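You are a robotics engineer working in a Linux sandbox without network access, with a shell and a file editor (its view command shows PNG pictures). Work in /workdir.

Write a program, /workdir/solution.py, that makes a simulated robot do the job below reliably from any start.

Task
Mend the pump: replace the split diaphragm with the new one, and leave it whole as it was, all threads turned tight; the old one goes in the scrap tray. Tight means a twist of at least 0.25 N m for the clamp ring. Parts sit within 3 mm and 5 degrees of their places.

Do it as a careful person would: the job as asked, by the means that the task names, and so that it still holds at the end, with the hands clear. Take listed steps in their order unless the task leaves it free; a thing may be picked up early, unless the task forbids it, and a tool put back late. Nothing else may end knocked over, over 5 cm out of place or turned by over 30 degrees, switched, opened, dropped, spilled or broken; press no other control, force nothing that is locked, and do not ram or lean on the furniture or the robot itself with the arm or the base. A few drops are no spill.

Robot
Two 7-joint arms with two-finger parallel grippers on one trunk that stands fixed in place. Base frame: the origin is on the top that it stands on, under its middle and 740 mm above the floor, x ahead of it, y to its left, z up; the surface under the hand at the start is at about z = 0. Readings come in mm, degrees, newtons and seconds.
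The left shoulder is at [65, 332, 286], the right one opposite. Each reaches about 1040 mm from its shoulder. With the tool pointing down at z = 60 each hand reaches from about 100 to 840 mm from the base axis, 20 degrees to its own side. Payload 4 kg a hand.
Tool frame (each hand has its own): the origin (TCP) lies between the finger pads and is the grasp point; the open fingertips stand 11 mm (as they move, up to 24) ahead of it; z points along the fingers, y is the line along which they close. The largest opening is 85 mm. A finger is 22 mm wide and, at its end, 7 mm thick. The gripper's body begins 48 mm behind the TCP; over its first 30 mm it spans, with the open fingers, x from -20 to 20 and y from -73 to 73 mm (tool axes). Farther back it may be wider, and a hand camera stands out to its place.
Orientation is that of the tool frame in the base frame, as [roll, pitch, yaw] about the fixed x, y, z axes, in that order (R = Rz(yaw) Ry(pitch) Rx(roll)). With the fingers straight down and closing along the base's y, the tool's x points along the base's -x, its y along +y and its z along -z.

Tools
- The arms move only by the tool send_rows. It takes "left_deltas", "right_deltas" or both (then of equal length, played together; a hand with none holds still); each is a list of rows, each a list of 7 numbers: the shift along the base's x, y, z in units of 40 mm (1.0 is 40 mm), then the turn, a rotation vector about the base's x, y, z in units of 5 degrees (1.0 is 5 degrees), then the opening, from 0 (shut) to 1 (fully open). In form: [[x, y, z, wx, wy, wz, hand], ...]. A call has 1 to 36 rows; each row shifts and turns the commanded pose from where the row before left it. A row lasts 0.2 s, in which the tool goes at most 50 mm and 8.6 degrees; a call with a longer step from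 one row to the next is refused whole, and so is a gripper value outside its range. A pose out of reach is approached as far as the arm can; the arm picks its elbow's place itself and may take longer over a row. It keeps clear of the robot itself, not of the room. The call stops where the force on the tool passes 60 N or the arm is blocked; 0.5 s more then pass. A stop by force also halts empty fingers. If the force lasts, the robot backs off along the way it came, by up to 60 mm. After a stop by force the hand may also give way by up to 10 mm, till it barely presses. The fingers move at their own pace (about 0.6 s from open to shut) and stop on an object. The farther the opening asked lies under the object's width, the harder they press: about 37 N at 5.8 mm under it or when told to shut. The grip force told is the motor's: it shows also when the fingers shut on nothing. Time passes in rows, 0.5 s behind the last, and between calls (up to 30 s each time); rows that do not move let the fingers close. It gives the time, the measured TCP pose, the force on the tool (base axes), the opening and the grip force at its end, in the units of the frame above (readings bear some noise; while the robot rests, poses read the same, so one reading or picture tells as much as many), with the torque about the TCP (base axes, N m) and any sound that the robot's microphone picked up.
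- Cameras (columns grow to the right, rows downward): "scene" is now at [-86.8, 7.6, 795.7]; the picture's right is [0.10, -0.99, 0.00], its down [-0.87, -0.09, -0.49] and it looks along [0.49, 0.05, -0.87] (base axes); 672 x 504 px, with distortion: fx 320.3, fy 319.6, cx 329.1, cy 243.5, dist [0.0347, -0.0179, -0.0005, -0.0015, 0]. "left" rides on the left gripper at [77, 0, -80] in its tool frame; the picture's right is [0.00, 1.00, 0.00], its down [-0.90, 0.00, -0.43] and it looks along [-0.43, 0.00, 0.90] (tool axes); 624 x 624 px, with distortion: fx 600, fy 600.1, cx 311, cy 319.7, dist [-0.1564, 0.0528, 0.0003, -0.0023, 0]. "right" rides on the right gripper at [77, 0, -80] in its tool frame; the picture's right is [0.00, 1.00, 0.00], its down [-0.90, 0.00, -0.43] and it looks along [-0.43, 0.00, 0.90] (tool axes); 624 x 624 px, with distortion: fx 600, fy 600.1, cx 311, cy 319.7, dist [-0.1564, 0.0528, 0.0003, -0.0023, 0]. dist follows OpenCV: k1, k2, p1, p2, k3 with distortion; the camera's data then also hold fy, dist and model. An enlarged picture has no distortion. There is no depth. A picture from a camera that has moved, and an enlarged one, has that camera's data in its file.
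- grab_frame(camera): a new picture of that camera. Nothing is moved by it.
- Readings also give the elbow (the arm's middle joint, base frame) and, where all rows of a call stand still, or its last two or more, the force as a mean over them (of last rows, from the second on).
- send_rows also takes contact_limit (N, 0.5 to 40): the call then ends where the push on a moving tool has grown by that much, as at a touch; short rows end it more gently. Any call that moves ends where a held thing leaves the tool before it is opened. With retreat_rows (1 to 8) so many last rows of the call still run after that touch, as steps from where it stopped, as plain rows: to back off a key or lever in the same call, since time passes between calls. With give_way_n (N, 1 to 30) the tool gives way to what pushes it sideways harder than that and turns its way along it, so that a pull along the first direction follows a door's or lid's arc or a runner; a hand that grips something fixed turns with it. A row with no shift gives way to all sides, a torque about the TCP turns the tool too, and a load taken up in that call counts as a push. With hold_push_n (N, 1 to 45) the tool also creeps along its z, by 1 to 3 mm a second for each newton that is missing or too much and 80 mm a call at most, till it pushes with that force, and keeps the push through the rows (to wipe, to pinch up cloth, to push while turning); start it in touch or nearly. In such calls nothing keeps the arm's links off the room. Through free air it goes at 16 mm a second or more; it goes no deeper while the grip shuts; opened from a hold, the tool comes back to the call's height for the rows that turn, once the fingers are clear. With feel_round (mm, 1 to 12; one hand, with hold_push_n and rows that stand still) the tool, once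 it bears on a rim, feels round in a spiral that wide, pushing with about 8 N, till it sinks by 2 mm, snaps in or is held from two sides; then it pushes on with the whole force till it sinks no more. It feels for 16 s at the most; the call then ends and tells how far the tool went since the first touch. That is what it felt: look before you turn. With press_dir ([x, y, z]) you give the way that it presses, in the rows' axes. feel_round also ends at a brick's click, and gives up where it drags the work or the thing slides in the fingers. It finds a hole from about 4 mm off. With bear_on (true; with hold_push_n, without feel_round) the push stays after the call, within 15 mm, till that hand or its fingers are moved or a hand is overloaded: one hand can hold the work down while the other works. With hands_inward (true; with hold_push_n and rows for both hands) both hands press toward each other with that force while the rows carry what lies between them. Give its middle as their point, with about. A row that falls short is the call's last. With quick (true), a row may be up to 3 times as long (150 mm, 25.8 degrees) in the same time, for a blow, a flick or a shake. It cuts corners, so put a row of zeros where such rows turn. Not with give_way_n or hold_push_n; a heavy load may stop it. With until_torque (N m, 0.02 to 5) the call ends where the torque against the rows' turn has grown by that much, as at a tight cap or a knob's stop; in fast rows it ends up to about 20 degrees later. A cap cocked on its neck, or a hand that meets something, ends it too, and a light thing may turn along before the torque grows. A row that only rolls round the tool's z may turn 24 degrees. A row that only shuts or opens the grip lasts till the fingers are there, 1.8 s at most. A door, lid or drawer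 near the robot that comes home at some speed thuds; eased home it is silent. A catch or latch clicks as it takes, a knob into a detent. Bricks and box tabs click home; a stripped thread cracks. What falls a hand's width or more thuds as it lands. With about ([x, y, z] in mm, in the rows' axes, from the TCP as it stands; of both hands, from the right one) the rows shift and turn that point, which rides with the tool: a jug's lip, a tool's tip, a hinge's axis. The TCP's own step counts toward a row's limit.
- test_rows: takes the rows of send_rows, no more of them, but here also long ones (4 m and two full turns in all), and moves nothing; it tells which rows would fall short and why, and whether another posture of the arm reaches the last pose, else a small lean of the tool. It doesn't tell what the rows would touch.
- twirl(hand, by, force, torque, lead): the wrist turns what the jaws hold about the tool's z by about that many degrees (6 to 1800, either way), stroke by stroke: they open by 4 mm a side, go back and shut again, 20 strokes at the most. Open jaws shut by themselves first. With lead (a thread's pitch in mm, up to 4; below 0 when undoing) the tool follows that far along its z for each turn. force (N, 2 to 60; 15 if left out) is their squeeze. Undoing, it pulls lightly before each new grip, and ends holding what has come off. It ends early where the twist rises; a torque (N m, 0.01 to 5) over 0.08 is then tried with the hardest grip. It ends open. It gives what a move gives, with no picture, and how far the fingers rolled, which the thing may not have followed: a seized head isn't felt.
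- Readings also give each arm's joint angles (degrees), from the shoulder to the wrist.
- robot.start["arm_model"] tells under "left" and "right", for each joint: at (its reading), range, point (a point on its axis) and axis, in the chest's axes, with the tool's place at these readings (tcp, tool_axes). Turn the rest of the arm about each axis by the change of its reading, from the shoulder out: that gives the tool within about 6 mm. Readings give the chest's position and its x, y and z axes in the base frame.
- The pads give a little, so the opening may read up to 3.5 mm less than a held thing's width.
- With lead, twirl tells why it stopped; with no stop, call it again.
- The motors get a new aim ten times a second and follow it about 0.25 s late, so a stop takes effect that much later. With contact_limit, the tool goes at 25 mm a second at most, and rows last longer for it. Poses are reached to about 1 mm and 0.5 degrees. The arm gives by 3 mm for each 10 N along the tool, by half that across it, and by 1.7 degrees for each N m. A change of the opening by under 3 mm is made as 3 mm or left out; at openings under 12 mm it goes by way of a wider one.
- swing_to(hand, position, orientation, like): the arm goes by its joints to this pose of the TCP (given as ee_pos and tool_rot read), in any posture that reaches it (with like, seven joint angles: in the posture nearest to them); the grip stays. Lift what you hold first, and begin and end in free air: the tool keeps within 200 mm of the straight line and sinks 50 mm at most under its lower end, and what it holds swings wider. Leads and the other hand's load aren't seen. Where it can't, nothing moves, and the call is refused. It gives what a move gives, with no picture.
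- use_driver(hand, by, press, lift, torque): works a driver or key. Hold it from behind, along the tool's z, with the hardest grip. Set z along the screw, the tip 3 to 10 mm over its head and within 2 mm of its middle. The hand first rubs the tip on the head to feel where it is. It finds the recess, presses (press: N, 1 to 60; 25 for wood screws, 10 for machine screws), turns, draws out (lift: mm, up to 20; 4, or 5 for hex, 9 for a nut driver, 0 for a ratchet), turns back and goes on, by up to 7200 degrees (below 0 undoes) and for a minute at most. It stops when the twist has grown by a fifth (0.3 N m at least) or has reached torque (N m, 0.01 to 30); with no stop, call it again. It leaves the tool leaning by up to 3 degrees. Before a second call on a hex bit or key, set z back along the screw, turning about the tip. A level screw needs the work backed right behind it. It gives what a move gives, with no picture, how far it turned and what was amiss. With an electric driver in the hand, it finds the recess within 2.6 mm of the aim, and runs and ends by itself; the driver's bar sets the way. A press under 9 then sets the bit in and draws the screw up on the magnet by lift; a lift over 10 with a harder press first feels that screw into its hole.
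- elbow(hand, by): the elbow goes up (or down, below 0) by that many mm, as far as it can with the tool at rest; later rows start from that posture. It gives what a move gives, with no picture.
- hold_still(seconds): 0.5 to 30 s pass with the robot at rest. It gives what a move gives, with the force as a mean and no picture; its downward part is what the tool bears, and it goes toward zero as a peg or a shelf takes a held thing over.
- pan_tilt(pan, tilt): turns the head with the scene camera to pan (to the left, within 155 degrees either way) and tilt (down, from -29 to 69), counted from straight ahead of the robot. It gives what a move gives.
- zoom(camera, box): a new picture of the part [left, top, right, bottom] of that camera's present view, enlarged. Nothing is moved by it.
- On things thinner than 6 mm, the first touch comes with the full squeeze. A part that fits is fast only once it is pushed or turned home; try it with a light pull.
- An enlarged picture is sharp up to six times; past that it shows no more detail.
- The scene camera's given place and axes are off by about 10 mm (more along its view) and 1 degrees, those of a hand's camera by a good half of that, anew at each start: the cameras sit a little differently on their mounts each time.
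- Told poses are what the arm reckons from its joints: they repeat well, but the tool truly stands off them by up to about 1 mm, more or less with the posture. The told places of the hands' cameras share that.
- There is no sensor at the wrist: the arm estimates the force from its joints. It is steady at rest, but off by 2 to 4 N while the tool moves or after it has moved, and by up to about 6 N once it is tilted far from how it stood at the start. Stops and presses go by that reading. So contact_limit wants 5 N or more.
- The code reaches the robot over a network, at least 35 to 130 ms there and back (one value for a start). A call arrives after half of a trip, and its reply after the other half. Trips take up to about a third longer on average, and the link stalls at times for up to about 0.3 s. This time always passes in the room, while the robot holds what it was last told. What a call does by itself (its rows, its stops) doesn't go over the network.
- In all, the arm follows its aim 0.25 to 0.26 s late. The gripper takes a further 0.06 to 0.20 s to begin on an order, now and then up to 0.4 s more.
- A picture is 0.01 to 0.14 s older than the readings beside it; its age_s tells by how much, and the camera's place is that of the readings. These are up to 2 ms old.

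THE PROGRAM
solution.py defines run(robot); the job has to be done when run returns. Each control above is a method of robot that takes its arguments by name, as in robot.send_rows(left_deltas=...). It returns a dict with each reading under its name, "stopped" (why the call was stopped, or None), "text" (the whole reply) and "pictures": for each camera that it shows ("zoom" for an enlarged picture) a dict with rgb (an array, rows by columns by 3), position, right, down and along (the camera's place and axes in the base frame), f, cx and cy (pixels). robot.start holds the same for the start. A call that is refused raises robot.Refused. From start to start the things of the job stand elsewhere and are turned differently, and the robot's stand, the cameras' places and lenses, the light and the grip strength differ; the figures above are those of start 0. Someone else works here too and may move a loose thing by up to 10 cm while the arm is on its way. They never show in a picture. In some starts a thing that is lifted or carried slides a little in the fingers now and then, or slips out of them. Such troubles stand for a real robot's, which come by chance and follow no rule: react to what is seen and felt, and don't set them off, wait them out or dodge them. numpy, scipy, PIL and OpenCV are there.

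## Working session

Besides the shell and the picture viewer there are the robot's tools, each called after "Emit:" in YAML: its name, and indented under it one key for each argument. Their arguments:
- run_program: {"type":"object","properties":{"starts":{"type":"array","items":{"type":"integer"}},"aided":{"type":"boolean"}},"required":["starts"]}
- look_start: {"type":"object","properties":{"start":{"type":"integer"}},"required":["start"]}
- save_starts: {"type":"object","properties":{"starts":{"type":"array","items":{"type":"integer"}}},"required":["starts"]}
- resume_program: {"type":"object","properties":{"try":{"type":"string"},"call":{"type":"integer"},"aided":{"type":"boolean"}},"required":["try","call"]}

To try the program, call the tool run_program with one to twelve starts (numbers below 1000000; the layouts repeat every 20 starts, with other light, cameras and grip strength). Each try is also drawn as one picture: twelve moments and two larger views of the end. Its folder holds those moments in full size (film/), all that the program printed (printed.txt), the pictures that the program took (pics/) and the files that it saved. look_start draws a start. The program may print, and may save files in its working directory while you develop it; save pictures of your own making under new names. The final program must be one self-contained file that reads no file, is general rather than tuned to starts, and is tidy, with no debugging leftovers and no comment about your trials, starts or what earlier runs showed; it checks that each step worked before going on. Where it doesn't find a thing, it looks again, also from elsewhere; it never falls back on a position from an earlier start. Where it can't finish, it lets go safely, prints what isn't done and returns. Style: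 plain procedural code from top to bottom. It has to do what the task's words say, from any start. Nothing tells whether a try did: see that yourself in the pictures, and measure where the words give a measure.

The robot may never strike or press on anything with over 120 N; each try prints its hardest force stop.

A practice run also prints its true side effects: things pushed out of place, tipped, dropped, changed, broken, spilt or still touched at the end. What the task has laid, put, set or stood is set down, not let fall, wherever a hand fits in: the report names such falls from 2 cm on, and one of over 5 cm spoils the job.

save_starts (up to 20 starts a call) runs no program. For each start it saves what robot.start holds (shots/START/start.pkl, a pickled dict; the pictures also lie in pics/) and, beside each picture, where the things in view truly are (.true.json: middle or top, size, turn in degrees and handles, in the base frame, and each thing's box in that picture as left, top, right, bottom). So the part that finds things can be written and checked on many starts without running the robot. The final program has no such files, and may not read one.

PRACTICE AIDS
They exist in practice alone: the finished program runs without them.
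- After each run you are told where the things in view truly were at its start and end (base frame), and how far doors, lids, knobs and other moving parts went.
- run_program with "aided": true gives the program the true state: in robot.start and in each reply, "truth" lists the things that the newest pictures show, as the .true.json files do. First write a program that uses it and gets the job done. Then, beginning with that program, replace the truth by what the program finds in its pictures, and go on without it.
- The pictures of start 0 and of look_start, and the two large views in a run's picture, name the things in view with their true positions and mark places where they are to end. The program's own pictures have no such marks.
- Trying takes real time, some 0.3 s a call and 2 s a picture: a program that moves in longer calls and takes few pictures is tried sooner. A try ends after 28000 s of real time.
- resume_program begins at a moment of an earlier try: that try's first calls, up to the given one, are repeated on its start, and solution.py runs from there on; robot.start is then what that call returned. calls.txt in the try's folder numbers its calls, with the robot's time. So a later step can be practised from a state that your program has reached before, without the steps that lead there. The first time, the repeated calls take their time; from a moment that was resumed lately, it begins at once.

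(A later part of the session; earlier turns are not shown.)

```bash
cd /workdir; cat src/f_job.py
```

```text
# ---------------------------------------------------------------- finding a part

def spin_error(name):
    """How far the part is turned from the way it sat in the pump."""
    period = PARTS[name]['period']
    return wrap(spin_of(parts[name]['turn']) - world['spins'][name], period) if period else 0


def seated(name):
    part = parts[name]
    return (distance(part['foot'], world['pump']) < 3 and abs(part['foot'][2] - PARTS[name]['seat']) < 2.5
            and tilt_of(part['turn']) < 4)


def tipped(name):
    return tilt_of(parts[name]['turn']) > 12


def times_failed(pose):
    """How often a grip has failed with the fingers about there."""
    return sum(np.linalg.norm(pose[:3] - failed[:3]) < 20 and abs(wrap(pose[3] - failed[3], 180)) < 10 for failed in arm['failed_grips'])


def easiest(robot, poses, opening, skip=(), cost=lambda pose: 0, back=60, least_room=0):
    """Of the poses that the arm gets to, also drawn back, the one with room and the least strain, or None."""
    poses = [pose for pose in poses if reachable(pose) and reachable(drawn_back(pose, back))]
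    if not poses:
        return None
    swept = poses + [drawn_back(pose, 30) for pose in poses]
    room, room_from_things = (hand_room(swept, opening, [*skip, *own]).reshape(2, -1).min(0) for own in ([], [SELF]))
    strain = [abs(pose[4]) / 3 + abs(pose[3] - bearing(pose)) / 100 + cost(pose) + 30 * times_failed(pose) for pose in poses]
    ranked = [poses[k] for k in np.argsort(strain + np.maximum(12 - room, 0)) if room_from_things[k] >= least_room]
    return next((pose for pose in ranked[:20] if find_route(robot, pose) is not None), None)


def finger_depth(lean):
    """How far the fingers reach under the TCP."""
    return 23 * np.cos(np.radians(lean)) + 11 * abs(np.sin(np.radians(lean)))


def grip_size(name):
    """The part's width between the pads and the opening to pass round it; a tipped part is taken by its rim."""
    shape = PARTS[name]
    return (2 * shape['radius'], 2 * shape['radius'] + 18) if tipped(name) else (shape['width'], shape['opening'])


def upright_grip(robot, name):
    """The best pose in which to take a standing part, or None."""
    part, shape = parts[name], PARTS[name]
    pinch = part['foot'] + [0, 0, shape['hold'] - 15]
    spin = spin_of(part['turn'])
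    headings = bearing(pinch) + wrap(spin + np.arange(0, 360, 15) - bearing(pinch))
    poses = [drawn_back(np.r_[pinch + [0, 0, abs(lean) / 15], heading, lean], 15)
             for lean in (0, 10, -10, 20, -20, 30, -30, 40, -40) for heading in headings]

    def cost(pose):
        if name == RING and on_pump(RING):
            return abs(pose[3] - bearing(pose) + STROKE) / 20
        at_pump = wrap(pose[3] + world['spins'].get(name, spin) - spin - bearing(world['pump']))
        barbs_hidden = name == HEAD and abs(wrap(pose[3] - spin + 90, 180)) > 5
        return 1.5 * barbs_hidden + (abs(at_pump) / 100 + 5 * (abs(at_pump) > 135) if shape['period'] else 0)

    return easiest(robot, poses, shape['opening'], [name], cost, least_room=-25)


def askew(name, pose):
    """Whether the fingers would close on a tipped part other than across its axis."""
    axis = parts[name]['turn'].apply([0, 0, 1])
    return tipped(name) and abs(axis[:2] @ unit(pose[3] + 90)) > 0.2


def tipped_grip(robot, name):
    """The pose in which to take a tipped part so that leaning the hand rights it best, or None.

    A part that is hemmed in is pinched askew, just to bring it into the open.
    """
    part = parts[name]
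    axis = part['turn'].apply([0, 0, 1])
    floor = max(0, points_of(name, part['foot'], part['turn'])[:, 2].min())
    poses = []
    for way in angle_of(axis) + np.arange(0, 360, 15):
        for lean in np.arange(LEANS[1] + 8, LEANS[0], -8):
            pose = np.r_[part['foot'], bearing(part['foot']) + wrap(way - bearing(part['foot'])), lean]
            pose[:3] += axis * (PARTS[name]['height'] / 2.5 if askew(name, pose) else PARTS[name]['rim'])
            pose = drawn_back(pose, 13)
            pose[2] = max(pose[2], floor + 3 + finger_depth(lean))
            poses.append(pose)

    def cost(pose):
        if askew(name, pose):
            return 75
        lean = wrap(pose[4] - np.degrees(np.arctan2(axis[:2] @ unit(pose[3]), axis[2])))
        return max(abs(lean - np.clip(lean, *LEANS)), 15) / 2 + 10 * (pose[4] > LEANS[1])

    return easiest(robot, poses, grip_size(name)[1], [name], cost, least_room=-25)


def view_pose(robot, place, height, twist=None):
    """A pose that looks down on the place from that height, or from as near as the arm gets; or None."""
    shoulder = SHOULDERS[arm['side']][:2]
    span = np.clip(distance(place, shoulder), 235, np.sqrt(695 ** 2 - (height + WRIST_LENGTH - SHOULDERS['left'][2]) ** 2))
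    spot = shoulder + span * unit(bearing(place))
    heading = arm['aim'][3] if twist is None else bearing(place) + twist
    poses = [np.r_[spot, height + higher, bearing(place) + way, 0] for higher in (0, 40, 80, 120) for way in range(-135, 136, 15)]

    def cost(pose):
        aside = (place[:2] - spot) @ unit(pose[3])
        return (pose[2] - height) / 10 + abs(pose[3] - heading) / (100 if twist is None else 10) + aside / 10

    return easiest(robot, poses, arm['opening'], cost=cost, back=0)


def look_from(robot, pose):
    """The view from the pose; None if the hand can't get there or loses its load on the way."""
    return look(robot) if pose is not None and travel(robot, pose) else None


def believable(name, found):
    """Whether the fit of a standing part is good enough to go by."""
    if found is None:
        return False
    if PARTS[name]['marks']:
        in_place = found['foot'][2] > 50 and distance(found['foot'], world['pump']) < 2
        least = 0 if name == BLOCK and found['marks'] > 0.9 else 0.2 if in_place or name == BLOCK else 0.45
        return found['marks'] > 0.7 and found['outline'] >= least
    return found['outline'] > (0.5 if name == TRAY else 0.65 if found['foot'][2] > 50 or name == OLD else 0.85)


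def look_closely(robot, name):
    """Go over where the part is thought to be and measure it. Returns whether it is there."""
    for _ in range(4):
        part = parts[name]
        pose = None if name == TRAY else upright_grip(robot, name)
        view = pose is not None and hand_room(drawn_back(pose, 55), 85)[0] > 0 and look_from(robot, drawn_back(pose, 55))
        view = view or look_from(robot, view_pose(robot, part['foot'], part['foot'][2] + 140))
        if not view:
            return False
        if name == OLD and on_pump(OLD):
            stem = circle(3, DIAPHRAGM['seat'] + DIAPHRAGM['height'], *world['pump'])
            if sample(view, view['masks'][OLD] & (view['light'] > -0.6), stem).mean() > 0.8:
                return True
        found = fit_upright(name, view, part['foot'], spin_of(part['turn']))
        if believable(name, found):
            parts[name] = dict(found, view=view)
            if distance(found['foot'], part['foot']) < (25 if name == TRAY else 10):
                break
            continue
        feet = [foot for foot, _ in part_candidates(view, name) if not claimed(foot, name)]
        nearest = min(feet, key=lambda foot: distance(foot, part['foot']), default=None)
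        if nearest is None or distance(nearest, part['foot']) < 20 or (found and on_pump(name)):
            return (bool(found) or on_pump(name)) and name != TRAY and look_from_all_sides(robot, name)
        parts[name] = dict(foot=nearest, turn=part['turn'])
    return 'view' in parts[name]


def look_from_all_sides(robot, name):
    """Measure a part that does not stand as expected. Returns whether it is there."""
    middle = middle_of(name, parts[name]['foot'], parts[name]['turn'])
    twists = np.array([120, 0, -120]) * (1 if arm['aim'][3] > bearing(arm['aim']) else -1)
    views = [view for view in (look_from(robot, view_pose(robot, middle, middle[2] + 110, twist)) for twist in twists) if view]
    found = fit_any_way(name, views, middle)
    if not found or found['outline'] < 0.62 or (found['marks'] < 0.7 and claimed(found['foot'], name)):
        return False
    parts[name] = dict(found, view=views[-1])
    return True


def claimed(foot, name):
    """Whether another part of much the same colour is known to be there."""
    other = parts.get({OLD: BLOCK, BLOCK: OLD}.get(name))
    return bool(other) and not other.get('lost') and np.linalg.norm(other['foot'] - foot) < 25


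def guesses(robot, name):
    """Feet where the part may be: where it was, then what wider and wider looks turn up."""
    last = parts.get(name)
    if last and not last.get('lost'):
        yield last['foot']
    centre = last['foot'] if last else np.r_[world['pump'], 0]
    spots = np.unique(np.round(world['bench'][world['margins'] > 30] / 170), axis=0) * 170
    spots = spots[(distance(spots, SHOULDERS[arm['side']]) < 800) & (distance(spots, world['pump']) < 600)]
    pump_top = np.vstack([circle(radius, BORE_RIM + 4, *world['pump']) for radius in (8, 17, 25)])
    tried = []

    def times_tried(foot):
        return sum(distance(foot, other) < 25 for other in tried)

    for count, spot in enumerate([centre] + sorted(spots, key=lambda spot: distance(spot, centre))):
        for _ in range(4):
            views = [look_from(robot, view_pose(robot, spot, 250)), look_around(robot) if count in (1, 4) else None]
            feet = [foot for view in views if view for foot, _ in part_candidates(view, name) if not claimed(foot, name)]
            if name != TRAY and views[0] and sample(views[0], views[0]['masks'][name], pump_top).mean() > 0.15:
                feet.append(np.r_[world['pump'], PARTS[name]['seat']])
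            feet = [foot for foot in feet if times_tried(foot) < 2]
            if not feet:
                break
            tried.append(min(feet, key=lambda foot: (times_tried(foot), distance(foot, centre))))
            yield tried[-1]


def locate(robot, name):
    """Find the part and measure it from close by."""
    if not arm['held'] and arm['opening'] < 85:
        set_opening(robot, 85)
    spin = spin_of(parts[name]['turn']) if name in parts else 0
    for foot in guesses(robot, name):
        parts[name] = dict(foot=foot, turn=about_z(spin))
        if look_closely(robot, name):
            return
        parts[name]['lost'] = True
    raise GiveUp(f'the {name} was not found')


# ---------------------------------------------------------------- taking, carrying and setting down

def close_on(robot, width, leeway=0):
    """Shut the fingers; returns whether they hold something of that width, give or take that share."""
    set_opening(robot, width * (1 - leeway) - 18)
    arm['gap'] = float(reading('finger_gap'))
    return abs(arm['gap'] - width) < 4.5 + width * leeway


def draw_back(robot, opening):
    set_opening(robot, opening)
    arm['held'] = None
    follow(robot, [drawn_back(arm['aim'], 55)], step=25)


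def grasp(robot, name):
    """Close the fingers on the part that was just located. Returns whether they hold it."""
    pose = tipped_grip(robot, name) if tipped(name) else upright_grip(robot, name)
    if pose is None:
        raise GiveUp(f'the {name} is out of reach')
    width, arm['opening'] = grip_size(name)
    if np.linalg.norm(drawn_back(pose, 55) - arm['aim']) > 15 and not travel(robot, drawn_back(pose, 55)):
        arm['failed_grips'].append(pose)
        return False
    follow(robot, [drawn_back(pose, 45)] * 2)
    leeway = 0.7 if askew(name, pose) else 0.18 if name in (OLD, NEW) else 0
    if follow(robot, [pose], step=5, contact_limit=10) or not close_on(robot, width, leeway):
        arm['failed_grips'].append(pose)
        draw_back(robot, grip_size(name)[1])
        return False
    arm['held'] = name
    note_load(parts[name]['foot'], parts[name]['turn'])
    arm['load_foot'][1] = 0
    return True


def lift(robot):
    """Raise the load gently until it is clear of what it stood on or in. Returns whether it is held."""
    name = arm['held']
    by = PARTS[name]['entry'] + 8 - load_pose()[0][2] if on_pump(name) else 20
    stuck = follow(robot, [raised(arm['aim'], max(by, 10))], step=5, contact_limit=20)
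    if still_held() and stuck:
        lower(robot, by)
        draw_back(robot, arm['gap'] + 16)
    return arm['held'] is not None


def pick_up(robot, name):
    world['last seated'] = None
    if not grasp(robot, name):
        return False
    if name == RING and on_pump(RING):
        unscrew(robot)
    return still_held() and lift(robot)


def lower(robot, by):
    """Go down slowly, by that much at most. Returns whether the load touched something."""
    return bool(follow(robot, [raised(arm['aim'], -by)], step=2, contact_limit=6)) and still_held()


def upright_lean():
    """The hand's lean at which its load stands upright."""
    axis = arm['load_turn'].apply([0, 0, 1])
    return np.degrees(np.arctan2(-axis[0], -axis[2]))


def resting_pose(place, level, heading, lean):
    """The hand's pose that has the load's middle over the place and its lowest point at the level."""
    name, turn = arm['held'], tool_turn([0, 0, 0, heading, lean])
    depth = -turn.apply(points_of(name, arm['load_foot'], arm['load_turn']))[:, 2].min()
    middle = turn.apply(middle_of(name, arm['load_foot'], arm['load_turn']))
    return np.r_[place[:2] - middle[:2], level + depth, heading, lean]


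def check_load(robot):
    """Measure how the load sits in the fingers. Returns whether that is known well."""
    name = arm['held']
    foot, turn = load_pose()
    seen = evidence(look(robot), name, middle_of(name, foot, turn))
    if not seen:
        return False
    if PARTS[name] is DIAPHRAGM:
        closing = measured_turn().apply([0, 1, 0])
        seen['squash'] = np.eye(3) - np.outer(closing, closing) * (1 - min(1, arm['gap'] / DIAPHRAGM['width']))
    as_taken, slid = (fit_part(name, [seen], foot, turn, firmness) for firmness in (3, 0.1))
    found = slid if goodness(slid) > goodness(as_taken) + 0.2 else as_taken
    note_load(found['foot'], found['turn'])
    return found['outline'] > 0.6 or found['marks'] > 0.55


def set_down(robot, pose, level):
    """Set the load down at the pose, by touch. Returns whether it was set down there."""
    name = arm['held']
    lowest = level + finger_depth(pose[4]) - 3
    pose = np.r_[pose[:2], max(pose[2], lowest), pose[3:]]
    if not travel(robot, raised(pose, 20)):
        return False
    if not lower(robot, pose[2] - lowest + 28) or arm['aim'][2] > pose[2] + 12:
        follow(robot, [raised(pose, 40)])
        still_held()
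        return False
    foot, turn = load_pose()
    parts[name] = dict(foot=np.r_[middle_of(name, foot, turn)[:2], level], turn=about_z(spin_of(turn)))
    draw_back(robot, arm['gap'] + 20)
    return True


def free_spots():
    """Bare places on the bench, best first: near the pump, with room round them, easy to reach."""
    spots = world['bench']
    spans = distance(spots, SHOULDERS[arm['side']])
    cramped = (2 * np.maximum(80 - room_at(spots), 0) + np.maximum(150 - room_at(spots + [0, 0, 300]), 0)
               + np.maximum(70 - world['margins'], 0) + np.maximum(abs(spans - 460) - 160, 0))
    chosen = []
    for spot in spots[np.argsort(distance(spots, world['pump']) + 4 * cramped)[:1200]]:
        if all(distance(spot, other) > 60 for other in chosen):
            chosen.append(spot)
    return chosen[:14]


def set_aside(robot):
    """Stand the load on a free place of the bench, as upright as the hand can lean.

    A tipped part is best laid across the arm's direction, where it can be taken from either end again.
    """
    name = arm['held']
    twist = arm['aim'][3] - bearing(arm['aim'])
    lean = np.clip(upright_lean(), *LEANS)
    plans = [(lean * share, range(-135, 136, 15)) for share in (1, 0.7, 0.4, 0)]
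    if tipped(name):
        plans.insert(0, (lean, (-105, -90, -75, -60, 60, 75, 90, 105)))
    for lean, ways in plans:
        for spot in free_spots():
            poses = [resting_pose(spot, 0, bearing(spot) + way, lean) for way in ways]
            pose = easiest(robot, poses, arm['gap'] + 20, cost=lambda pose: abs(pose[3] - bearing(pose) - twist) / 80)
            if pose is not None and (set_down(robot, pose, 0) or not arm['held']):
                return
    raise GiveUp(f'there is no free place for the {name}')


def lay_in_tray(robot):
    """Lay the load on the tray's floor. Returns whether it was laid there."""
    locate(robot, TRAY)
    if not arm['held']:
        return False
    tray = parts[TRAY]
    places = [tray['foot'] + tray['turn'].apply([x, y, 0]) for x in (0, -25, 25) for y in (0, -12, 12)]
    poses = [resting_pose(place, TRAY_FLOOR, bearing(place) + way, upright_lean() + lean)
             for place in places for way in range(-135, 136, 45) for lean in (0, 8, -8, 16, -16, 24, -24, -32, -40)]
    pose = easiest(robot, poses, DIAPHRAGM['opening'], [TRAY],
                   lambda pose: distance(pose, tray['foot']) / 20 + abs(pose[3] - arm['aim'][3]) / 80)
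    if pose is None:
        raise GiveUp(f'the {TRAY} is out of reach')
    return set_down(robot, pose, TRAY_FLOOR)


def lower_into_pump(robot):
    """Let the load down into its seat, feeling for it nearby if it catches. Returns whether it let go."""
    name = arm['held']
    shape = PARTS[name]

    def over(height, offset=(0, 0)):
        heading = bearing(world['pump'])
        if shape['period']:
            spin = spin_of(tool_turn([0, 0, 0, 0, upright_lean()]) * arm['load_turn'])
            headings = heading + wrap(world['spins'][name] + np.arange(0, 360, shape['period']) - spin - heading)
            heading = next(way for way in headings if abs(way - heading) <= MOST_TWIST)
        return resting_pose(world['pump'] + offset, height, heading, upright_lean())

    if tipped(name) or abs(upright_lean()) > 12 or not reachable(over(shape['seat'])):
        return False
    if not travel(robot, over(shape['entry'] + 14)):
        return not arm['held']
    if not check_load(robot) or abs(upright_lean()) > 12:
        return False
    height = shape['entry'] + 4
    for offset in [np.zeros(2)] + [radius * unit(way) for radius in (1, 2) for way in range(0, 360, 60)]:
        follow(robot, [over(max(height, load_pose()[0][2]), offset), over(height, offset)], step=8)
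        touched = still_held() and lower(robot, height - shape['seat'] + 5)
        if not arm['held']:
            return True
        foot, turn = load_pose()
        if touched and foot[2] < shape['seat'] + 3:
            parts[name] = dict(foot=np.r_[world['pump'], shape['seat']], turn=about_z(spin_of(turn)))
            draw_back(robot, shape['opening'])
            return True
        height = foot[2] + 3
        follow(robot, [raised(arm['aim'], 3)])
    follow(robot, [over(shape['entry'] + 14)], step=5)
    return not still_held()


# ---------------------------------------------------------------- the clamp ring's thread

def turn_ring(robot, by, turn_step=8, **options):
    """Turn the hand about the pump's axis, following the thread's lead."""
    return follow(robot, [arm['aim'] + [0, 0, by / 360 * THREAD_PITCH, by, 0]], turn_step=turn_step, **options)


def regrip_ring(robot, twist):
    """Open, turn the hand back to that twist, and take the ring again."""
    set_opening(robot, PARTS[RING]['opening'])
    follow(robot, [np.r_[world['pump'], arm['aim'][2], bearing(world['pump']) + twist, 0]])
    if not close_on(robot, PARTS[RING]['width']):
        raise GiveUp(f'the {RING} was not between the fingers')


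def unscrew(robot):
    """Turn the held ring, stroke by stroke, until a light pull lifts it."""
    for _ in range(14):
        low = arm['aim']
        if not follow(robot, [raised(low, 6)], step=1.5, contact_limit=8) or not still_held():
            return
        follow(robot, [low])
        if low[3] > bearing(world['pump']):
            regrip_ring(robot, -STROKE)
        turn_ring(robot, bearing(world['pump']) + STROKE - arm['aim'][3])
    raise GiveUp(f'the {RING} does not come off')


def feel_tight(robot, bias):
    """Turn on by small steps, reading the twist at rest. Returns whether the ring came tight.

    A weak grip slips over the ring's facets before the twist gets high; then its peaks count.
    """
    twists = []
    while len(twists) < 24:
        turn_ring(robot, -2)
        twists.append(reading('moment')[2] - bias)
        if len(twists) > 2 and min(twists[-2:]) > 2.8 * TIGHT_TORQUE:
            return True
        if len(twists) > 3 and max(twists) < TIGHT_TORQUE:
            return False
    return np.convolve(twists, np.ones(3) / 3, 'valid').max() > 1.5 * TIGHT_TORQUE


def screw_on(robot):
    """Run the ring down its thread and tighten it. Returns whether it came tight at the thread's end."""
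    hold = PARTS[RING]['hold']
    arm['opening'] = PARTS[RING]['opening']
    start = np.r_[world['pump'], parts[RING]['foot'][2] + hold, bearing(world['pump']) + STROKE, 0]
    if not travel(robot, np.r_[start[:2], 180, start[3:]]) or follow(robot, [start], step=5, contact_limit=10):
        raise GiveUp(f'the fingers did not get round the {RING}')
    regrip_ring(robot, STROKE)
    end = bearing(world['pump']) - STROKE
    idle_twists = [0]
    for _ in range(30):
        if arm['aim'][3] < end + 2:
            regrip_ring(robot, STROKE)
        to_go = (arm['aim'][2] - hold - RING_TIGHT_FOOT) / THREAD_PITCH * 360
        if to_go > 200:
            stopped = turn_ring(robot, -min(arm['aim'][3] - end, to_go - 190), until_torque=0.4)
        else:
            stopped = turn_ring(robot, end - arm['aim'][3], turn_step=3, until_torque=0.3)
        if not stopped and reading('moment')[2] < TIGHT_TORQUE:
            idle_twists.append(reading('moment')[2])
            continue
        if arm['aim'][3] < end + 50:
            regrip_ring(robot, STROKE)
        tight = feel_tight(robot, np.median(idle_twists))
        if tight or to_go < -720:
            break
    else:
        tight = False
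    parts[RING]['foot'][2] = max(arm['aim'][2] - hold, RING_TIGHT_FOOT) if to_go > 400 else RING_TIGHT_FOOT
    draw_back(robot, 85)
    return tight and to_go < 400


def straighten_head(robot):
    """Turn the head back by its top, where it stands out of the loose ring, if it has been dragged round.

    Returns whether the head is seated.
    """
    for _ in range(3):
        locate(robot, HEAD)
        error = spin_error(HEAD)
        if abs(error) < 2 or not seated(HEAD):
            break
        arm['opening'] = PARTS[HEAD]['opening']
        pose = np.r_[world['pump'], parts[RING]['foot'][2] + PARTS[RING]['height'] + 24, arm['aim'][3], 0]
        if not follow(robot, [pose], step=5, contact_limit=10) and close_on(robot, PARTS[HEAD]['width']):
            follow(robot, [pose - [0, 0, 0, error, 0]], turn_step=3)
        draw_back(robot, 85)
    return seated(HEAD)


# ---------------------------------------------------------------- the job

def take_off(robot, name):
    """Take the part off the pump and stand it on the bench."""
    for _ in range(TRIES):
        locate(robot, name)
        if PARTS[name]['period'] and name not in world['spins']:
            spin = spin_of(parts[name]['turn'])
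            world['spins'][name] = spin - wrap(spin - world['yaw'], PARTS[name]['period'] / 2)
        if not on_pump(name):
            return
        if pick_up(robot, name):
            set_aside(robot)
    raise GiveUp(f'the {name} could not be taken off')


def in_tray(name):
    part = parts[name]
    around = circle(25, TRAY_FLOOR + 4, *middle_of(name, part['foot'], part['turn'])[:2])
    return not on_pump(name) and sample(part['view'], part['view']['masks'][TRAY], around).mean() > 0.7


def scrap(robot):
    """Take the split diaphragm out and lay it in the tray."""
    laid = False
    for attempt in range(TRIES):
        locate(robot, OLD)
        if in_tray(OLD) and (laid or attempt > TRIES / 2):
            return
        laid = pick_up(robot, OLD) and abs(upright_lean()) < 35 and lay_in_tray(robot)
        if arm['held']:
            set_aside(robot)
    raise GiveUp(f'the {OLD} could not be laid in the tray')


def put_in(robot, name):
    """Seat the part in the pump, turned as the one that came out was.

    After a mishap, what belongs under it is checked again first.
    """
    for _ in range(TRIES):
        locate(robot, name)
        if seated(name) and abs(spin_error(name)) < 3.5:
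            world['last seated'] = name
            return
        if name in UNDER and world['last seated'] != UNDER[name] and not on_pump(name) and not tipped(name):
            put_in(robot, UNDER[name])
            locate(robot, name)
        if pick_up(robot, name) and not lower_into_pump(robot):
            set_aside(robot)
    raise GiveUp(f'the {name} could not be seated')


def tighten(robot):
    """Screw the ring down; if it or the head does not end as it should, set both on afresh."""
    for attempt in range(3):
        if attempt or not on_pump(RING):
            take_off(robot, RING)
            put_in(robot, RING)
        tight = straighten_head(robot) and screw_on(robot)
        locate(robot, RING)
        locate(robot, HEAD)
        if tight and on_pump(RING) and seated(HEAD) and abs(spin_error(HEAD)) < 4:
            return
    raise GiveUp(f'the {RING} did not come tight with the {HEAD} in its place')


def clear_off(robot):
    """Set down what is still held, open the fingers and raise the hand."""
    if arm['held'] and still_held() and not lower(robot, 3):
        set_aside(robot)
    draw_back(robot, max(arm['opening'], float(reading('finger_gap')) + 10))
    follow(robot, [np.r_[arm['aim'][:2], max(arm['aim'][2], 240), arm['aim'][3:]]])


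def with_either_arm(robot, step, *arguments):
    """Do the step; if it fails, measure the pump afresh and try again, with the other arm where that reaches."""
    for _ in range(2):
        try:
            return step(robot, *arguments)
        except GiveUp as trouble:
            print(f'Trying again: {trouble}.')
        clear_off(robot)
        set_opening(robot, 85)
        if distance(world['pump'], SHOULDERS[other_side(arm['side'])]) < 660:
            swap_arms(robot)
        if not measure_pump(robot):
            swap_arms(robot)
            if not measure_pump(robot):
                raise GiveUp('the pump could not be measured again')
    return step(robot, *arguments)


def run(robot):
    steps = [('find the pump', get_ready, ())]
    steps += [(f'take off the {name}', with_either_arm, (take_off, name)) for name in (RING, HEAD, BLOCK)]
    steps += [(f'lay the {OLD} in the {TRAY}', with_either_arm, (scrap,))]
    steps += [(f'put in the {name}', with_either_arm, (put_in, name)) for name in (NEW, BLOCK, HEAD, RING)]
    steps += [(f'tighten the {RING}', with_either_arm, (tighten,))]
    for store in (arm, world, parts):
        store.clear()
    world.update({'spins': {}, 'last seated': None})
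    for number, (_, step, arguments) in enumerate(steps):
        try:
            step(robot, *arguments)
        except (GiveUp, robot.Refused) as trouble:
            print(f'Stopped: {trouble}. Not done:', '; '.join(entry[0] for entry in steps[number:]) + '.')
            break
    else:
        print('The pump is mended.')
    if arm:
        try:
            clear_off(robot)
        except (GiveUp, robot.Refused) as trouble:
            print(f'The hand is not clear: {trouble}.')
```

```bash
cd /workdir; cat src/d_move.py src/e_survey.py
```

```text
# ---------------------------------------------------------------- the arm's reach and the room

def tool_turn(pose):
    pose = np.asarray(pose)
    return Rotation.from_euler('ZYX', np.stack([pose[..., 3], pose[..., 4], np.full(pose.shape[:-1], 180)], -1), degrees=True)


def drawn_back(pose, by):
    """The pose moved back along the fingers."""
    return np.r_[pose[:3] - tool_turn(pose).apply([0, 0, by]), pose[3:]]


def raised(pose, by):
    return pose + [0, 0, by, 0, 0]


def bearing(place):
    """The direction of a place from the shoulder; the hand's twist is its heading less this."""
    return angle_of((np.asarray(place)[..., :2] - SHOULDERS[arm['side']][:2]).T)


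def wrist_of(poses):
    """The wrist, counted from the shoulder."""
    return poses[..., :3] - tool_turn(poses).apply([0, 0, WRIST_LENGTH]) - SHOULDERS[arm['side']]


def joint_angles(pose):
    """The right arm's angles at the pose, with the elbow in the upright plane through shoulder and wrist."""
    wrist = wrist_of(pose)
    span = np.linalg.norm(wrist)
    elbow = np.arccos((span ** 2 - UPPER_ARM ** 2 - FOREARM ** 2) / (2 * UPPER_ARM * FOREARM))
    shoulder = np.arccos(wrist[2] / span) - np.arcsin(FOREARM / span * np.sin(elbow))
    forearm = about_z(angle_of(wrist)) * Rotation.from_euler('y', shoulder + elbow)
    across, _, along = (forearm.inv() * tool_turn(pose)).as_matrix().T
    roll, bend = angle_of(along), np.degrees(np.arccos(along[2]))
    twist = angle_of(Rotation.from_euler('ZY', [roll, bend], degrees=True).inv().apply(-across) * [1, -1, 1])
    return np.array([angle_of(wrist), np.degrees(shoulder), 0, np.degrees(elbow), roll, bend, twist])


def reachable(pose):
    wrist, twist = wrist_of(pose), pose[3] - bearing(pose)
    if not (REACH[0] <= np.linalg.norm(wrist) <= REACH[1] and np.linalg.norm(wrist[:2]) > 205 and abs(twist) <= MOST_TWIST):
        return False
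    roll, bend, last = joint_angles(pose)[4:]
    return abs(roll) < 100 and min(20, abs(pose[4])) < bend < 110 and abs(twist + wrap(last - twist)) < MOST_TWIST + 10


def posts(skip):
    """What stands on the bench, as upright cylinders [x, y, radius, top]."""
    found = [[*world['pump'], radius, top] for radius, top in ((55, 28), (40, 50), (28, 100))]
    if SELF not in skip:
        found += [[0, 0, 75, 900]] + [[*shoulder[:2], 65, 200] for shoulder in SHOULDERS.values()]
        found += [[*place, 90, 900] for place in world.get('parked', [])]
    if 'yaw' in world:
        plate = about_z(world['yaw']).apply([(x, y, 0) for x in (-50, -25, 0, 25, 50) for y in (-35, 35)])
        found += [[*(world['pump'] + point[:2]), 19, 10] for point in plate]
    for name, part in parts.items():
        if name in skip or name == arm.get('held') or part.get('lost'):
            continue
        if name == TRAY:
            rim = [(x, y, 0) for x in np.linspace(-60, 60, 9) for y in np.linspace(-45, 45, 7) if abs(x) == 60 or abs(y) == 45]
            found += [[*point[:2], 8, PARTS[TRAY]['height']] for point in part['turn'].apply(rim) + part['foot']]
        else:
            points = points_of(name, part['foot'], part['turn'])
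            middle = middle_of(name, part['foot'], part['turn'])
            found.append([*middle[:2], distance(points, middle).max(), points[:, 2].max()])
    return np.array(found)


def room_at(points, skip=()):
    """How far points are at least from everything but the bench's top."""
    things = posts(skip)
    room = np.maximum(distance(points[..., None, :], things) - things[:, 2], points[..., 2:] - things[:, 3]).min(-1)
    normals, limits = world['wall']
    room = np.minimum(room, (limits - points[..., :2] @ normals).min(-1) - 20)
    if world['leaflet'] is not None:
        offset = points[..., :2] - world['leaflet'][:2]
        across, back, up = offset @ unit(world['leaflet'][2]), offset @ unit(world['leaflet'][2] + 90), points[..., 2]
        before_face = up * np.sin(LEAFLET_LEAN) - back * np.cos(LEAFLET_LEAN)
        outside = np.max([abs(across) - LEAFLET_HALF_WIDTH, before_face, back - LEAFLET_DEPTH, up - LEAFLET_TOP], 0)
        room = np.minimum(room, outside - 15)
    return room


def hand_room(poses, opening, skip=()):
    """The least room round the hand and its load, taken as balls, at each pose."""
    side = opening / 2
    balls = [(0, 0, -65, 30), (77, 0, -85, 24), (0, 0, -130, 55), (55, 0, -150, 45), (0, 0, -220, 55), (0, 0, -310, 60)]
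    for sign in (-1, 1):
        balls += [(0, sign * (side + 3), 12, 13), (0, sign * (side + 12), -20, 18), (0, sign * (side / 2 + 28), -58, 26)]
    if arm.get('held'):
        balls.append((*middle_of(arm['held'], arm['load_foot'], arm['load_turn']), PARTS[arm['held']]['radius'] + 6))
    balls = np.array(balls, float)
    poses = np.atleast_2d(poses)
    points = poses[:, None, :3] + np.einsum('pij,bj->pbi', tool_turn(poses).as_matrix(), balls[:, :3])
    return (room_at(points, skip) - balls[:, 3]).min(1)


# ---------------------------------------------------------------- moving

def reading(name):
    return np.array(arm['reply'][arm['side'] + '_' + name], float)


def measured_turn():
    return Rotation.from_euler('xyz', reading('tool_rot'), degrees=True)


def measured_pose(heading_near):
    along, closing = measured_turn().as_matrix().T[[2, 1]]
    heading = heading_near + wrap(angle_of(closing) + 90 - heading_near)
    return np.r_[reading('ee_pos'), heading, np.degrees(np.arctan2(-along[:2] @ unit(heading), -along[2]))]


def reset_aim(heading_near):
    arm.update(aim=measured_pose(heading_near), turn=measured_turn())


def take_arm(side, reply):
    """Make this the arm that the moves go to."""
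    arm.update(side=side, reply=reply, held=None, mount=np.zeros(6), failed_grips=[])
    twist = reading('joint angles')[6] * (1 if side == 'right' else -1)
    arm['opening'] = min(85, float(reading('finger_gap')))
    reset_aim(bearing(reading('ee_pos')) + twist)


def rows_through(poses):
    """The rows that lead from the first pose, where the hand is, through the others."""
    turns = [arm['turn']] + list(tool_turn(poses[1:]))
    rows = [[*(poses[k + 1, :3] - poses[k, :3]) / 40, *(turns[k + 1] * turns[k].inv()).as_rotvec(degrees=True) / 5,
             arm['opening'] / 85] for k in range(len(poses) - 1)]
    return {arm['side'] + '_deltas': np.array(rows).tolist()}


def follow(robot, corners, step=40, turn_step=8, **options):
    """Go through the poses in straight lines. Returns why the arm stopped early, or None."""
    path = [arm['aim']]
    if (arm['turn'].inv() * tool_turn(arm['aim'])).magnitude() > np.radians(0.4):
        path.append(arm['aim'])
    for corner in corners:
        change = corner - path[-1]
        count = max(1, np.linalg.norm(change[:3]) / step, np.linalg.norm(change[3:]) / turn_step)
        path += list(np.linspace(path[-1], corner, int(np.ceil(count)) + 1)[1:])
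    for first in range(0, len(path) - 1, 36):
        stretch = np.round(path[first:first + 37], 1)  # the robot rounds each row's pose like this
        arm['reply'] = robot.send_rows(**rows_through(stretch), **options)
        stopped = arm['reply']['stopped']
        if not stopped and np.linalg.norm(reading('ee_pos') - stretch[-1, :3]) > 15:
            stopped = 'fell short'
        if stopped:
            passed = np.linspace(stretch[:-1], stretch[1:], 40).reshape(-1, 5)
            arm['aim'] = min(passed, key=lambda pose: np.linalg.norm(pose[:3] - reading('ee_pos'))
                             + abs(wrap(pose[3] - angle_of(measured_turn().apply([0, 1, 0])) - 90)))
        else:
            arm['aim'] = stretch[-1]
        arm['turn'] = tool_turn(arm['aim'])
        if stopped:
            if np.linalg.norm(reading('ee_pos') - arm['aim'][:3]) > 4:
                reset_aim(arm['aim'][3])
            return stopped
    return None


def untwist_arm(robot):
    """Bring the elbow into the upright plane through shoulder and hand, far from the joints' ends."""
    pose = np.r_[arm['aim'][:2], max(arm['aim'][2], 330), arm['aim'][3], 0]
    twist = np.clip(pose[3] - bearing(pose), -135, 135)
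    pose[3] = bearing(pose) + twist
    if abs(reading('joint angles')[2]) < 30 or np.linalg.norm(wrist_of(pose)) > REACH[1]:
        return
    follow(robot, [np.r_[pose[:3], arm['aim'][3], 0]])
    like = joint_angles(pose) * (1 if arm['side'] == 'right' else np.array([-1, 1, -1, 1, -1, 1, -1]))
    try:
        arm['reply'] = robot.swing_to(hand=arm['side'], position=pose[:3].tolist(), like=like.tolist(),
                                      orientation=tool_turn(pose).as_euler('xyz', degrees=True).tolist())
    except robot.Refused:
        return
    reset_aim(pose[3])


def set_opening(robot, opening):
    arm['opening'] = float(np.clip(opening, 0, 85))
    follow(robot, [arm['aim']] * 2)


def level_route(start, goal, height):
    """Poses from over the start to over the goal that bend round the shoulder where they must."""
    route = np.linspace(start, goal, int(distance(start, goal) / 35 + np.linalg.norm(goal[3:] - start[3:]) / 7.5) + 2)
    route[:, 2] = height
    twists = np.linspace(start[3] - bearing(start), goal[3] - bearing(goal), len(route))
    wrists = wrist_of(route)
    out = np.linalg.norm(wrists[:, :2], axis=1)
    farthest = np.sqrt(np.maximum((REACH[1] + 10) ** 2 - wrists[:, 2] ** 2, 300 ** 2))
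    allowed = np.clip(out, min(REACH[0], out[0], out[-1]), farthest)
    route[:, :2] += wrists[:, :2] * (allowed / out - 1)[:, None]
    route[:, 3] = bearing(route) + twists
    return route


def lowest_route(stops, least_height, skip):
    """Room and poses of the lowest level route by the stops that has room to spare, else of the roomiest."""
    best = (-np.inf, None)
    for height in max(stops[0][2], stops[-1][2], least_height) + np.arange(0, 300, 15):
        route = np.vstack([level_route(a, b, height) for a, b in zip(stops, stops[1:])])
        room = hand_room(route, reading('finger_gap'), skip).min()
        if room > 10:
            return 10, route
        if room > best[0] + 1:
            best = (room, route)
    return best


def find_route(robot, goal, least_height=0):
    """A free route that the arm can follow: straight, else with the hand upright, else by way of the pump; or None.

    How near it may pass the robot's own body is left to the robot, if there is no wider way.
    """
    start = arm['aim']
    if arm['held'] and abs(goal[4] - start[4]) > 15:
        least_height = max(least_height, 80)
    twist = (start[3] - bearing(start) + goal[3] - bearing(goal)) / 2
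    over_pump = np.r_[world['pump'], 0, bearing(world['pump']) + twist, 0]
    upright = [start * [1, 1, 1, 1, 0], goal * [1, 1, 1, 1, 0]]
    least_room = min(hand_room([raised(start, 300), raised(goal, 300)], 85, [SELF]).min(), 0) - 5
    for skip in ([], [SELF]):
        options = [lowest_route([start, *stops, goal], least_height, skip) for stops in ([], upright, [upright[0], over_pump, upright[1]])]
        for room, route in sorted(options, key=lambda option: -option[0]):
            poses = np.vstack([start, route[np.linspace(0, len(route) - 1, min(len(route), 35)).astype(int)], goal])
            if room > least_room and 'fall short' not in robot.test_rows(**rows_through(poses))['text']:
                return route
        if min(room for room, _ in options) > least_room:
            break
    return None


def travel(robot, goal, least_height=0):
    """Go to the pose through free air, as low as is clear. Returns whether the hand got there, with its load."""
    route = find_route(robot, goal, least_height)
    if route is None:
        return False
    stopped = follow(robot, [route[0], *route, route[-1], goal], step=30 if arm['held'] else 40)
    askew = np.degrees((measured_turn().inv() * tool_turn(goal)).magnitude())
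    if not stopped and (np.linalg.norm(reading('ee_pos') - goal[:3]) > 1.5 or askew > 0.8):
        reset_aim(goal[3])
        stopped = follow(robot, [goal])
    return (not arm['held'] or still_held()) and not stopped


def still_held():
    """Whether the fingers still stand at the load's width; if not, note where it was lost."""
    name = arm['held']
    if name and reading('finger_gap') < arm['gap'] - 4:
        foot, turn = load_pose()
        parts[name] = dict(foot=foot * [1, 1, 0], turn=about_z(spin_of(turn)), lost=True)
        arm['held'] = None
    return arm['held'] is not None


def load_pose():
    """Foot and turn of what the hand holds."""
    return reading('ee_pos') + measured_turn().apply(arm['load_foot']), measured_turn() * arm['load_turn']


def note_load(foot, turn):
    arm.update(load_foot=measured_turn().inv().apply(foot - reading('ee_pos')), load_turn=measured_turn().inv() * turn)


def look(robot):
    """A view from the working hand's camera, with the pixels that its fingers cover."""
    view = mounted(make_view(robot.grab_frame(camera=arm['side'])['pictures'][arm['side']]), arm['mount'])
    gap = reading('finger_gap')
    tip = np.interp(gap, [20, 42, 58, 85], [24.5, 22.6, 19.8, 12])
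    fingers = np.zeros(view['light'].shape, np.uint8)
    inner = gap / 2 - 0.5 if gap > 15 else 0  # a narrow slot between them is too dark to be of use
    for sign in (-1, 1):
        corners = [(x, sign * y, z) for x in (-12, 12)
                   for y, z in ((inner, tip), (gap / 2 + 9, tip), (inner, -25), (gap / 2 + 32, -25))]
        pixels = project(view, reading('ee_pos') + measured_turn().apply(corners))
        cv2.fillConvexPoly(fingers, cv2.convexHull(pixels.astype(np.int32)), 1)
    return dict(view, fingers=fingers > 0, masks={name: mask & (fingers == 0) for name, mask in view['masks'].items()})


def look_around(robot, camera='scene'):
    return make_view(robot.grab_frame(camera=camera)['pictures'][camera])


# ---------------------------------------------------------------- getting ready

def map_bench(views):
    """Note where the bench is bare, the leaflet, and the wall behind it; with no leaflet, any edge may have a wall.

    A view without the pump may show so little wood that it takes the wall or the floor for it.
    """
    grid = np.stack(np.meshgrid(np.arange(-400, 1100, 10.0), np.arange(-1100, 1100, 10.0), [0.0], indexing='ij'), -1)[:, :, 0]
    with_pump = [view for view in views if sample(view, np.isfinite(view['light']), np.r_[world['pump'], 125])]
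    bare = ndimage.binary_opening(np.any([sample(view, view['masks']['wood'], grid) for view in with_pump], 0))
    bare = ndimage.binary_closing(bare)
    labels, _ = ndimage.label(bare)
    bare = labels == np.bincount(labels[bare]).argmax()
    leaflet = find_leaflet(views)
    normals = unit(np.arange(0, 360, 10) if leaflet is None else leaflet[2] + 90 + np.arange(-25, 26, 5))
    limits = (grid[bare][:, :2] @ normals).max(0) - 30
    if leaflet is not None:
        limits = np.maximum(limits, leaflet[:2] @ normals + LEAFLET_DEPTH)
    world.update(bench=grid[bare], margins=10 * ndimage.distance_transform_edt(bare)[bare], leaflet=leaflet, wall=(normals, limits))


def note_loose_things(views):
    """Note roughly where the tray and the new diaphragm are, from the first view that shows each."""
    for name in (TRAY, NEW):
        for foot, spin in [found for view in views for found in part_candidates(view, name)][:1]:
            parts[name] = dict(foot=foot, turn=about_z(spin))


def work_places():
    return np.array([world['pump']] * 3 + [part['foot'][:2] for part in parts.values()])


def choose_side():
    """The arm that has the work nearest to the middle of its reach."""
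    def strain(side):
        spans = distance(work_places(), SHOULDERS[side])
        return np.sum(np.maximum(abs(spans - 440) - 130, 0) ** 2) + abs(spans[0] - 440)
    return min(SHOULDERS, key=strain)


def park(robot):
    """Draw the arm in, to where it is far from the work and from the wall."""
    outward = 1 if arm['side'] == 'left' else -1
    twist = np.clip(arm['aim'][3] - bearing(arm['aim']), -135, 135)
    poses = np.array([[*(SHOULDERS[arm['side']][:2] + 270 * unit(outward * way)), 390, outward * way + twist, 0]
                      for way in range(-45, 46, 5)])
    apart = distance(poses[:, None], work_places()).min(1)
    rooms = [np.minimum(hand_room(level_route(arm['aim'], pose, 390)[1:], 85), 60) for pose in poses]
    scores = np.minimum(apart, 420) + [4 * room.min() + room[-1] for room in rooms] - 0.05 * distance(poses, arm['aim'])
    for pose in poses[np.argsort(-scores)]:
        if travel(robot, pose):
            break
    world['parked'] = np.linspace(SHOULDERS[arm['side']][:2], arm['aim'][:2], 4)


def pump_features(view, place):
    """Pixels of the plate's bolts and of the head's two barb holes, for a pump about there; or None.

    Once the pump is known it may be open, and the bolts have to do.
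    """
    green = view['masks']['green']
    bolts = np.reshape([pixels.mean(0) for pixels in blobs(ndimage.binary_fill_holes(green) & ~green, 25)
                        if len(pixels) < 900], (-1, 2))
    bolts = bolts[abs(distance(on_level(view, bolts, BOLTS[0, 2]), place) - np.hypot(*BOLTS[0, :2])) < 20]
    if 'yaw' in world:
        return dict(view=view, bolts=bolts) if len(bolts) > 1 else None
    head = evidence(view, HEAD, np.r_[place, HEAD_TOP - 16])
    holes = head['mark_pixels'] if head else []
    if len(holes) != 2 or abs(distance(*on_level(view, holes, HEAD_TOP)) - 21) > 4:
        return None
    return dict(view=view, bolts=bolts, holes=holes)


def solve_mount(sights):
    """The camera's mount error and the pump's place and yaw that explain all sights together, and what is left over."""
    def misfit(values, scale, rings):
        terms = [values[:6] * [0.03, 0.03, 0.03, 0.3, 0.3, 0.3]]
        place = np.r_[values[6:8], 0]
        bolts = about_z(values[8]).apply(BOLTS) + place
        for sight, ring in zip(sights, rings):
            view = mounted(sight['view'], values[:6])
            for bolt in on_level(view, sight['bolts'], BOLTS[0, 2]):
                terms.append(softened((bolt - bolts[distance(bolts, bolt).argmin()])[:2], scale))
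            if 'holes' in sight:
                middle = on_level(view, sight['holes'], HEAD_TOP).mean(0)
                terms.append(softened((middle - place)[:2], scale) * (0.3 if ring else 1))
            if ring:
                gaps = outline_gaps(dict(ring, view=view), RING, place + [0, 0, RING_TIGHT_FOOT], about_z(0))
                terms.append(0.3 * softened(gaps, scale / 2))
        return np.concatenate(terms)

    if 'yaw' in world:
        values = np.r_[np.zeros(6), world['pump'], world['yaw']]
    else:
        holes = on_level(sights[-1]['view'], sights[-1]['holes'], HEAD_TOP)
        values = np.r_[np.zeros(6), holes.mean(0)[:2], angle_of(holes[1] - holes[0])]
    no_rings = [None] * len(sights)
    for scale in (10, 2):
        values = least_squares(misfit, values, args=(scale, no_rings), ftol=1e-5).x
    foot = np.r_[values[6:8], RING_TIGHT_FOOT]
    rings = ['holes' in sight and evidence(mounted(sight['view'], values[:6]), RING, foot + [0, 0, 9]) for sight in sights]
    for ring in filter(None, rings):
        ring['outline'] = ring['outline'][outline_gaps(ring, RING, foot, about_z(0)) > -1.5]
    values = least_squares(misfit, values, args=(0.5, rings), ftol=1e-6).x
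    return values, np.median(abs(misfit(values, 5, no_rings)[6:]))


def measure_pump(robot):
    """Look at the pump from all sides; this also calibrates the hand's camera. Returns the views."""
    way = -1 if arm['aim'][3] > bearing(arm['aim']) else 1
    sights, views = [], []
    for twist, ahead, aside, height in ((-135, -20, 0, 260), (-70, 0, 35, 215), (0, -35, -30, 250), (70, 15, -25, 205),
                                        (135, -25, 30, 240), (90, 0, 0, 175), (-90, 0, 0, 175)):
        heading = bearing(world['pump']) + way * twist
        place = world['pump'] + ahead * unit(heading) + aside * unit(heading + 90)
        if not travel(robot, np.r_[place, height, heading, 0], least_height=0 if views else 310):
            continue
        views.append(look(robot))
        if not sights and 'yaw' not in world:
            near = [place for place in pump_candidates(views[-1:]) if distance(place, world['pump']) < 70]
            world['pump'] = near[0] if near else world['pump']
        sight = pump_features(views[-1], world['pump'])
        if sight:
            sights.append(sight)
        elif len(views) > 2 and not sights:
            return None
    if len(sights) < 4:
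        return None
    values, error = solve_mount(sights)
    if error > 0.6:
        return None
    arm['mount'] = values[:6]
    world.update(pump=values[6:8], yaw=values[8])
    return [mounted(view, arm['mount']) for view in views]


def other_side(side):
    return 'left' if side == 'right' else 'right'


def swap_arms(robot):
    """Draw the working arm in and take the other one."""
    untwist_arm(robot)
    park(robot)
    take_arm(other_side(arm['side']), arm['reply'])
    untwist_arm(robot)


def get_ready(robot):
    """Find the pump and what is round it, choose the arm, and measure the pump closely."""
    views = [make_view(robot.start['pictures'][camera]) for camera in ('scene', 'left', 'right')]
    reply = robot.start
    for pan in (None, 0, -45, 45):
        if pan is not None:
            reply = robot.pan_tilt(pan=pan, tilt=60)
            views += [look_around(robot, camera) for camera in ('scene', 'left', 'right')]
        places = pump_candidates(views)
        if not places:
            continue
        world['pump'] = places[0]
        world.pop('parked', None)
        map_bench(views)
        note_loose_things(views)
        take_arm(other_side(choose_side()), reply)
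        swap_arms(robot)
        close_views = measure_pump(robot)
        if close_views:
            views += close_views
            map_bench(views)
            for twist in (-130, -45, 45, 130):
                if world['leaflet'] is None:
                    views += filter(None, [look_from(robot, view_pose(robot, world['pump'], 330, twist))])
                    map_bench(views)
            note_loose_things(views)
            for name in (OLD, BLOCK, HEAD, RING):
                parts[name] = dict(foot=np.r_[world['pump'], PARTS[name]['seat']], turn=about_z(world['yaw']))
            parts[RING]['foot'][2] = RING_TIGHT_FOOT
            return
        views = []
    raise GiveUp('the pump was not found')
```

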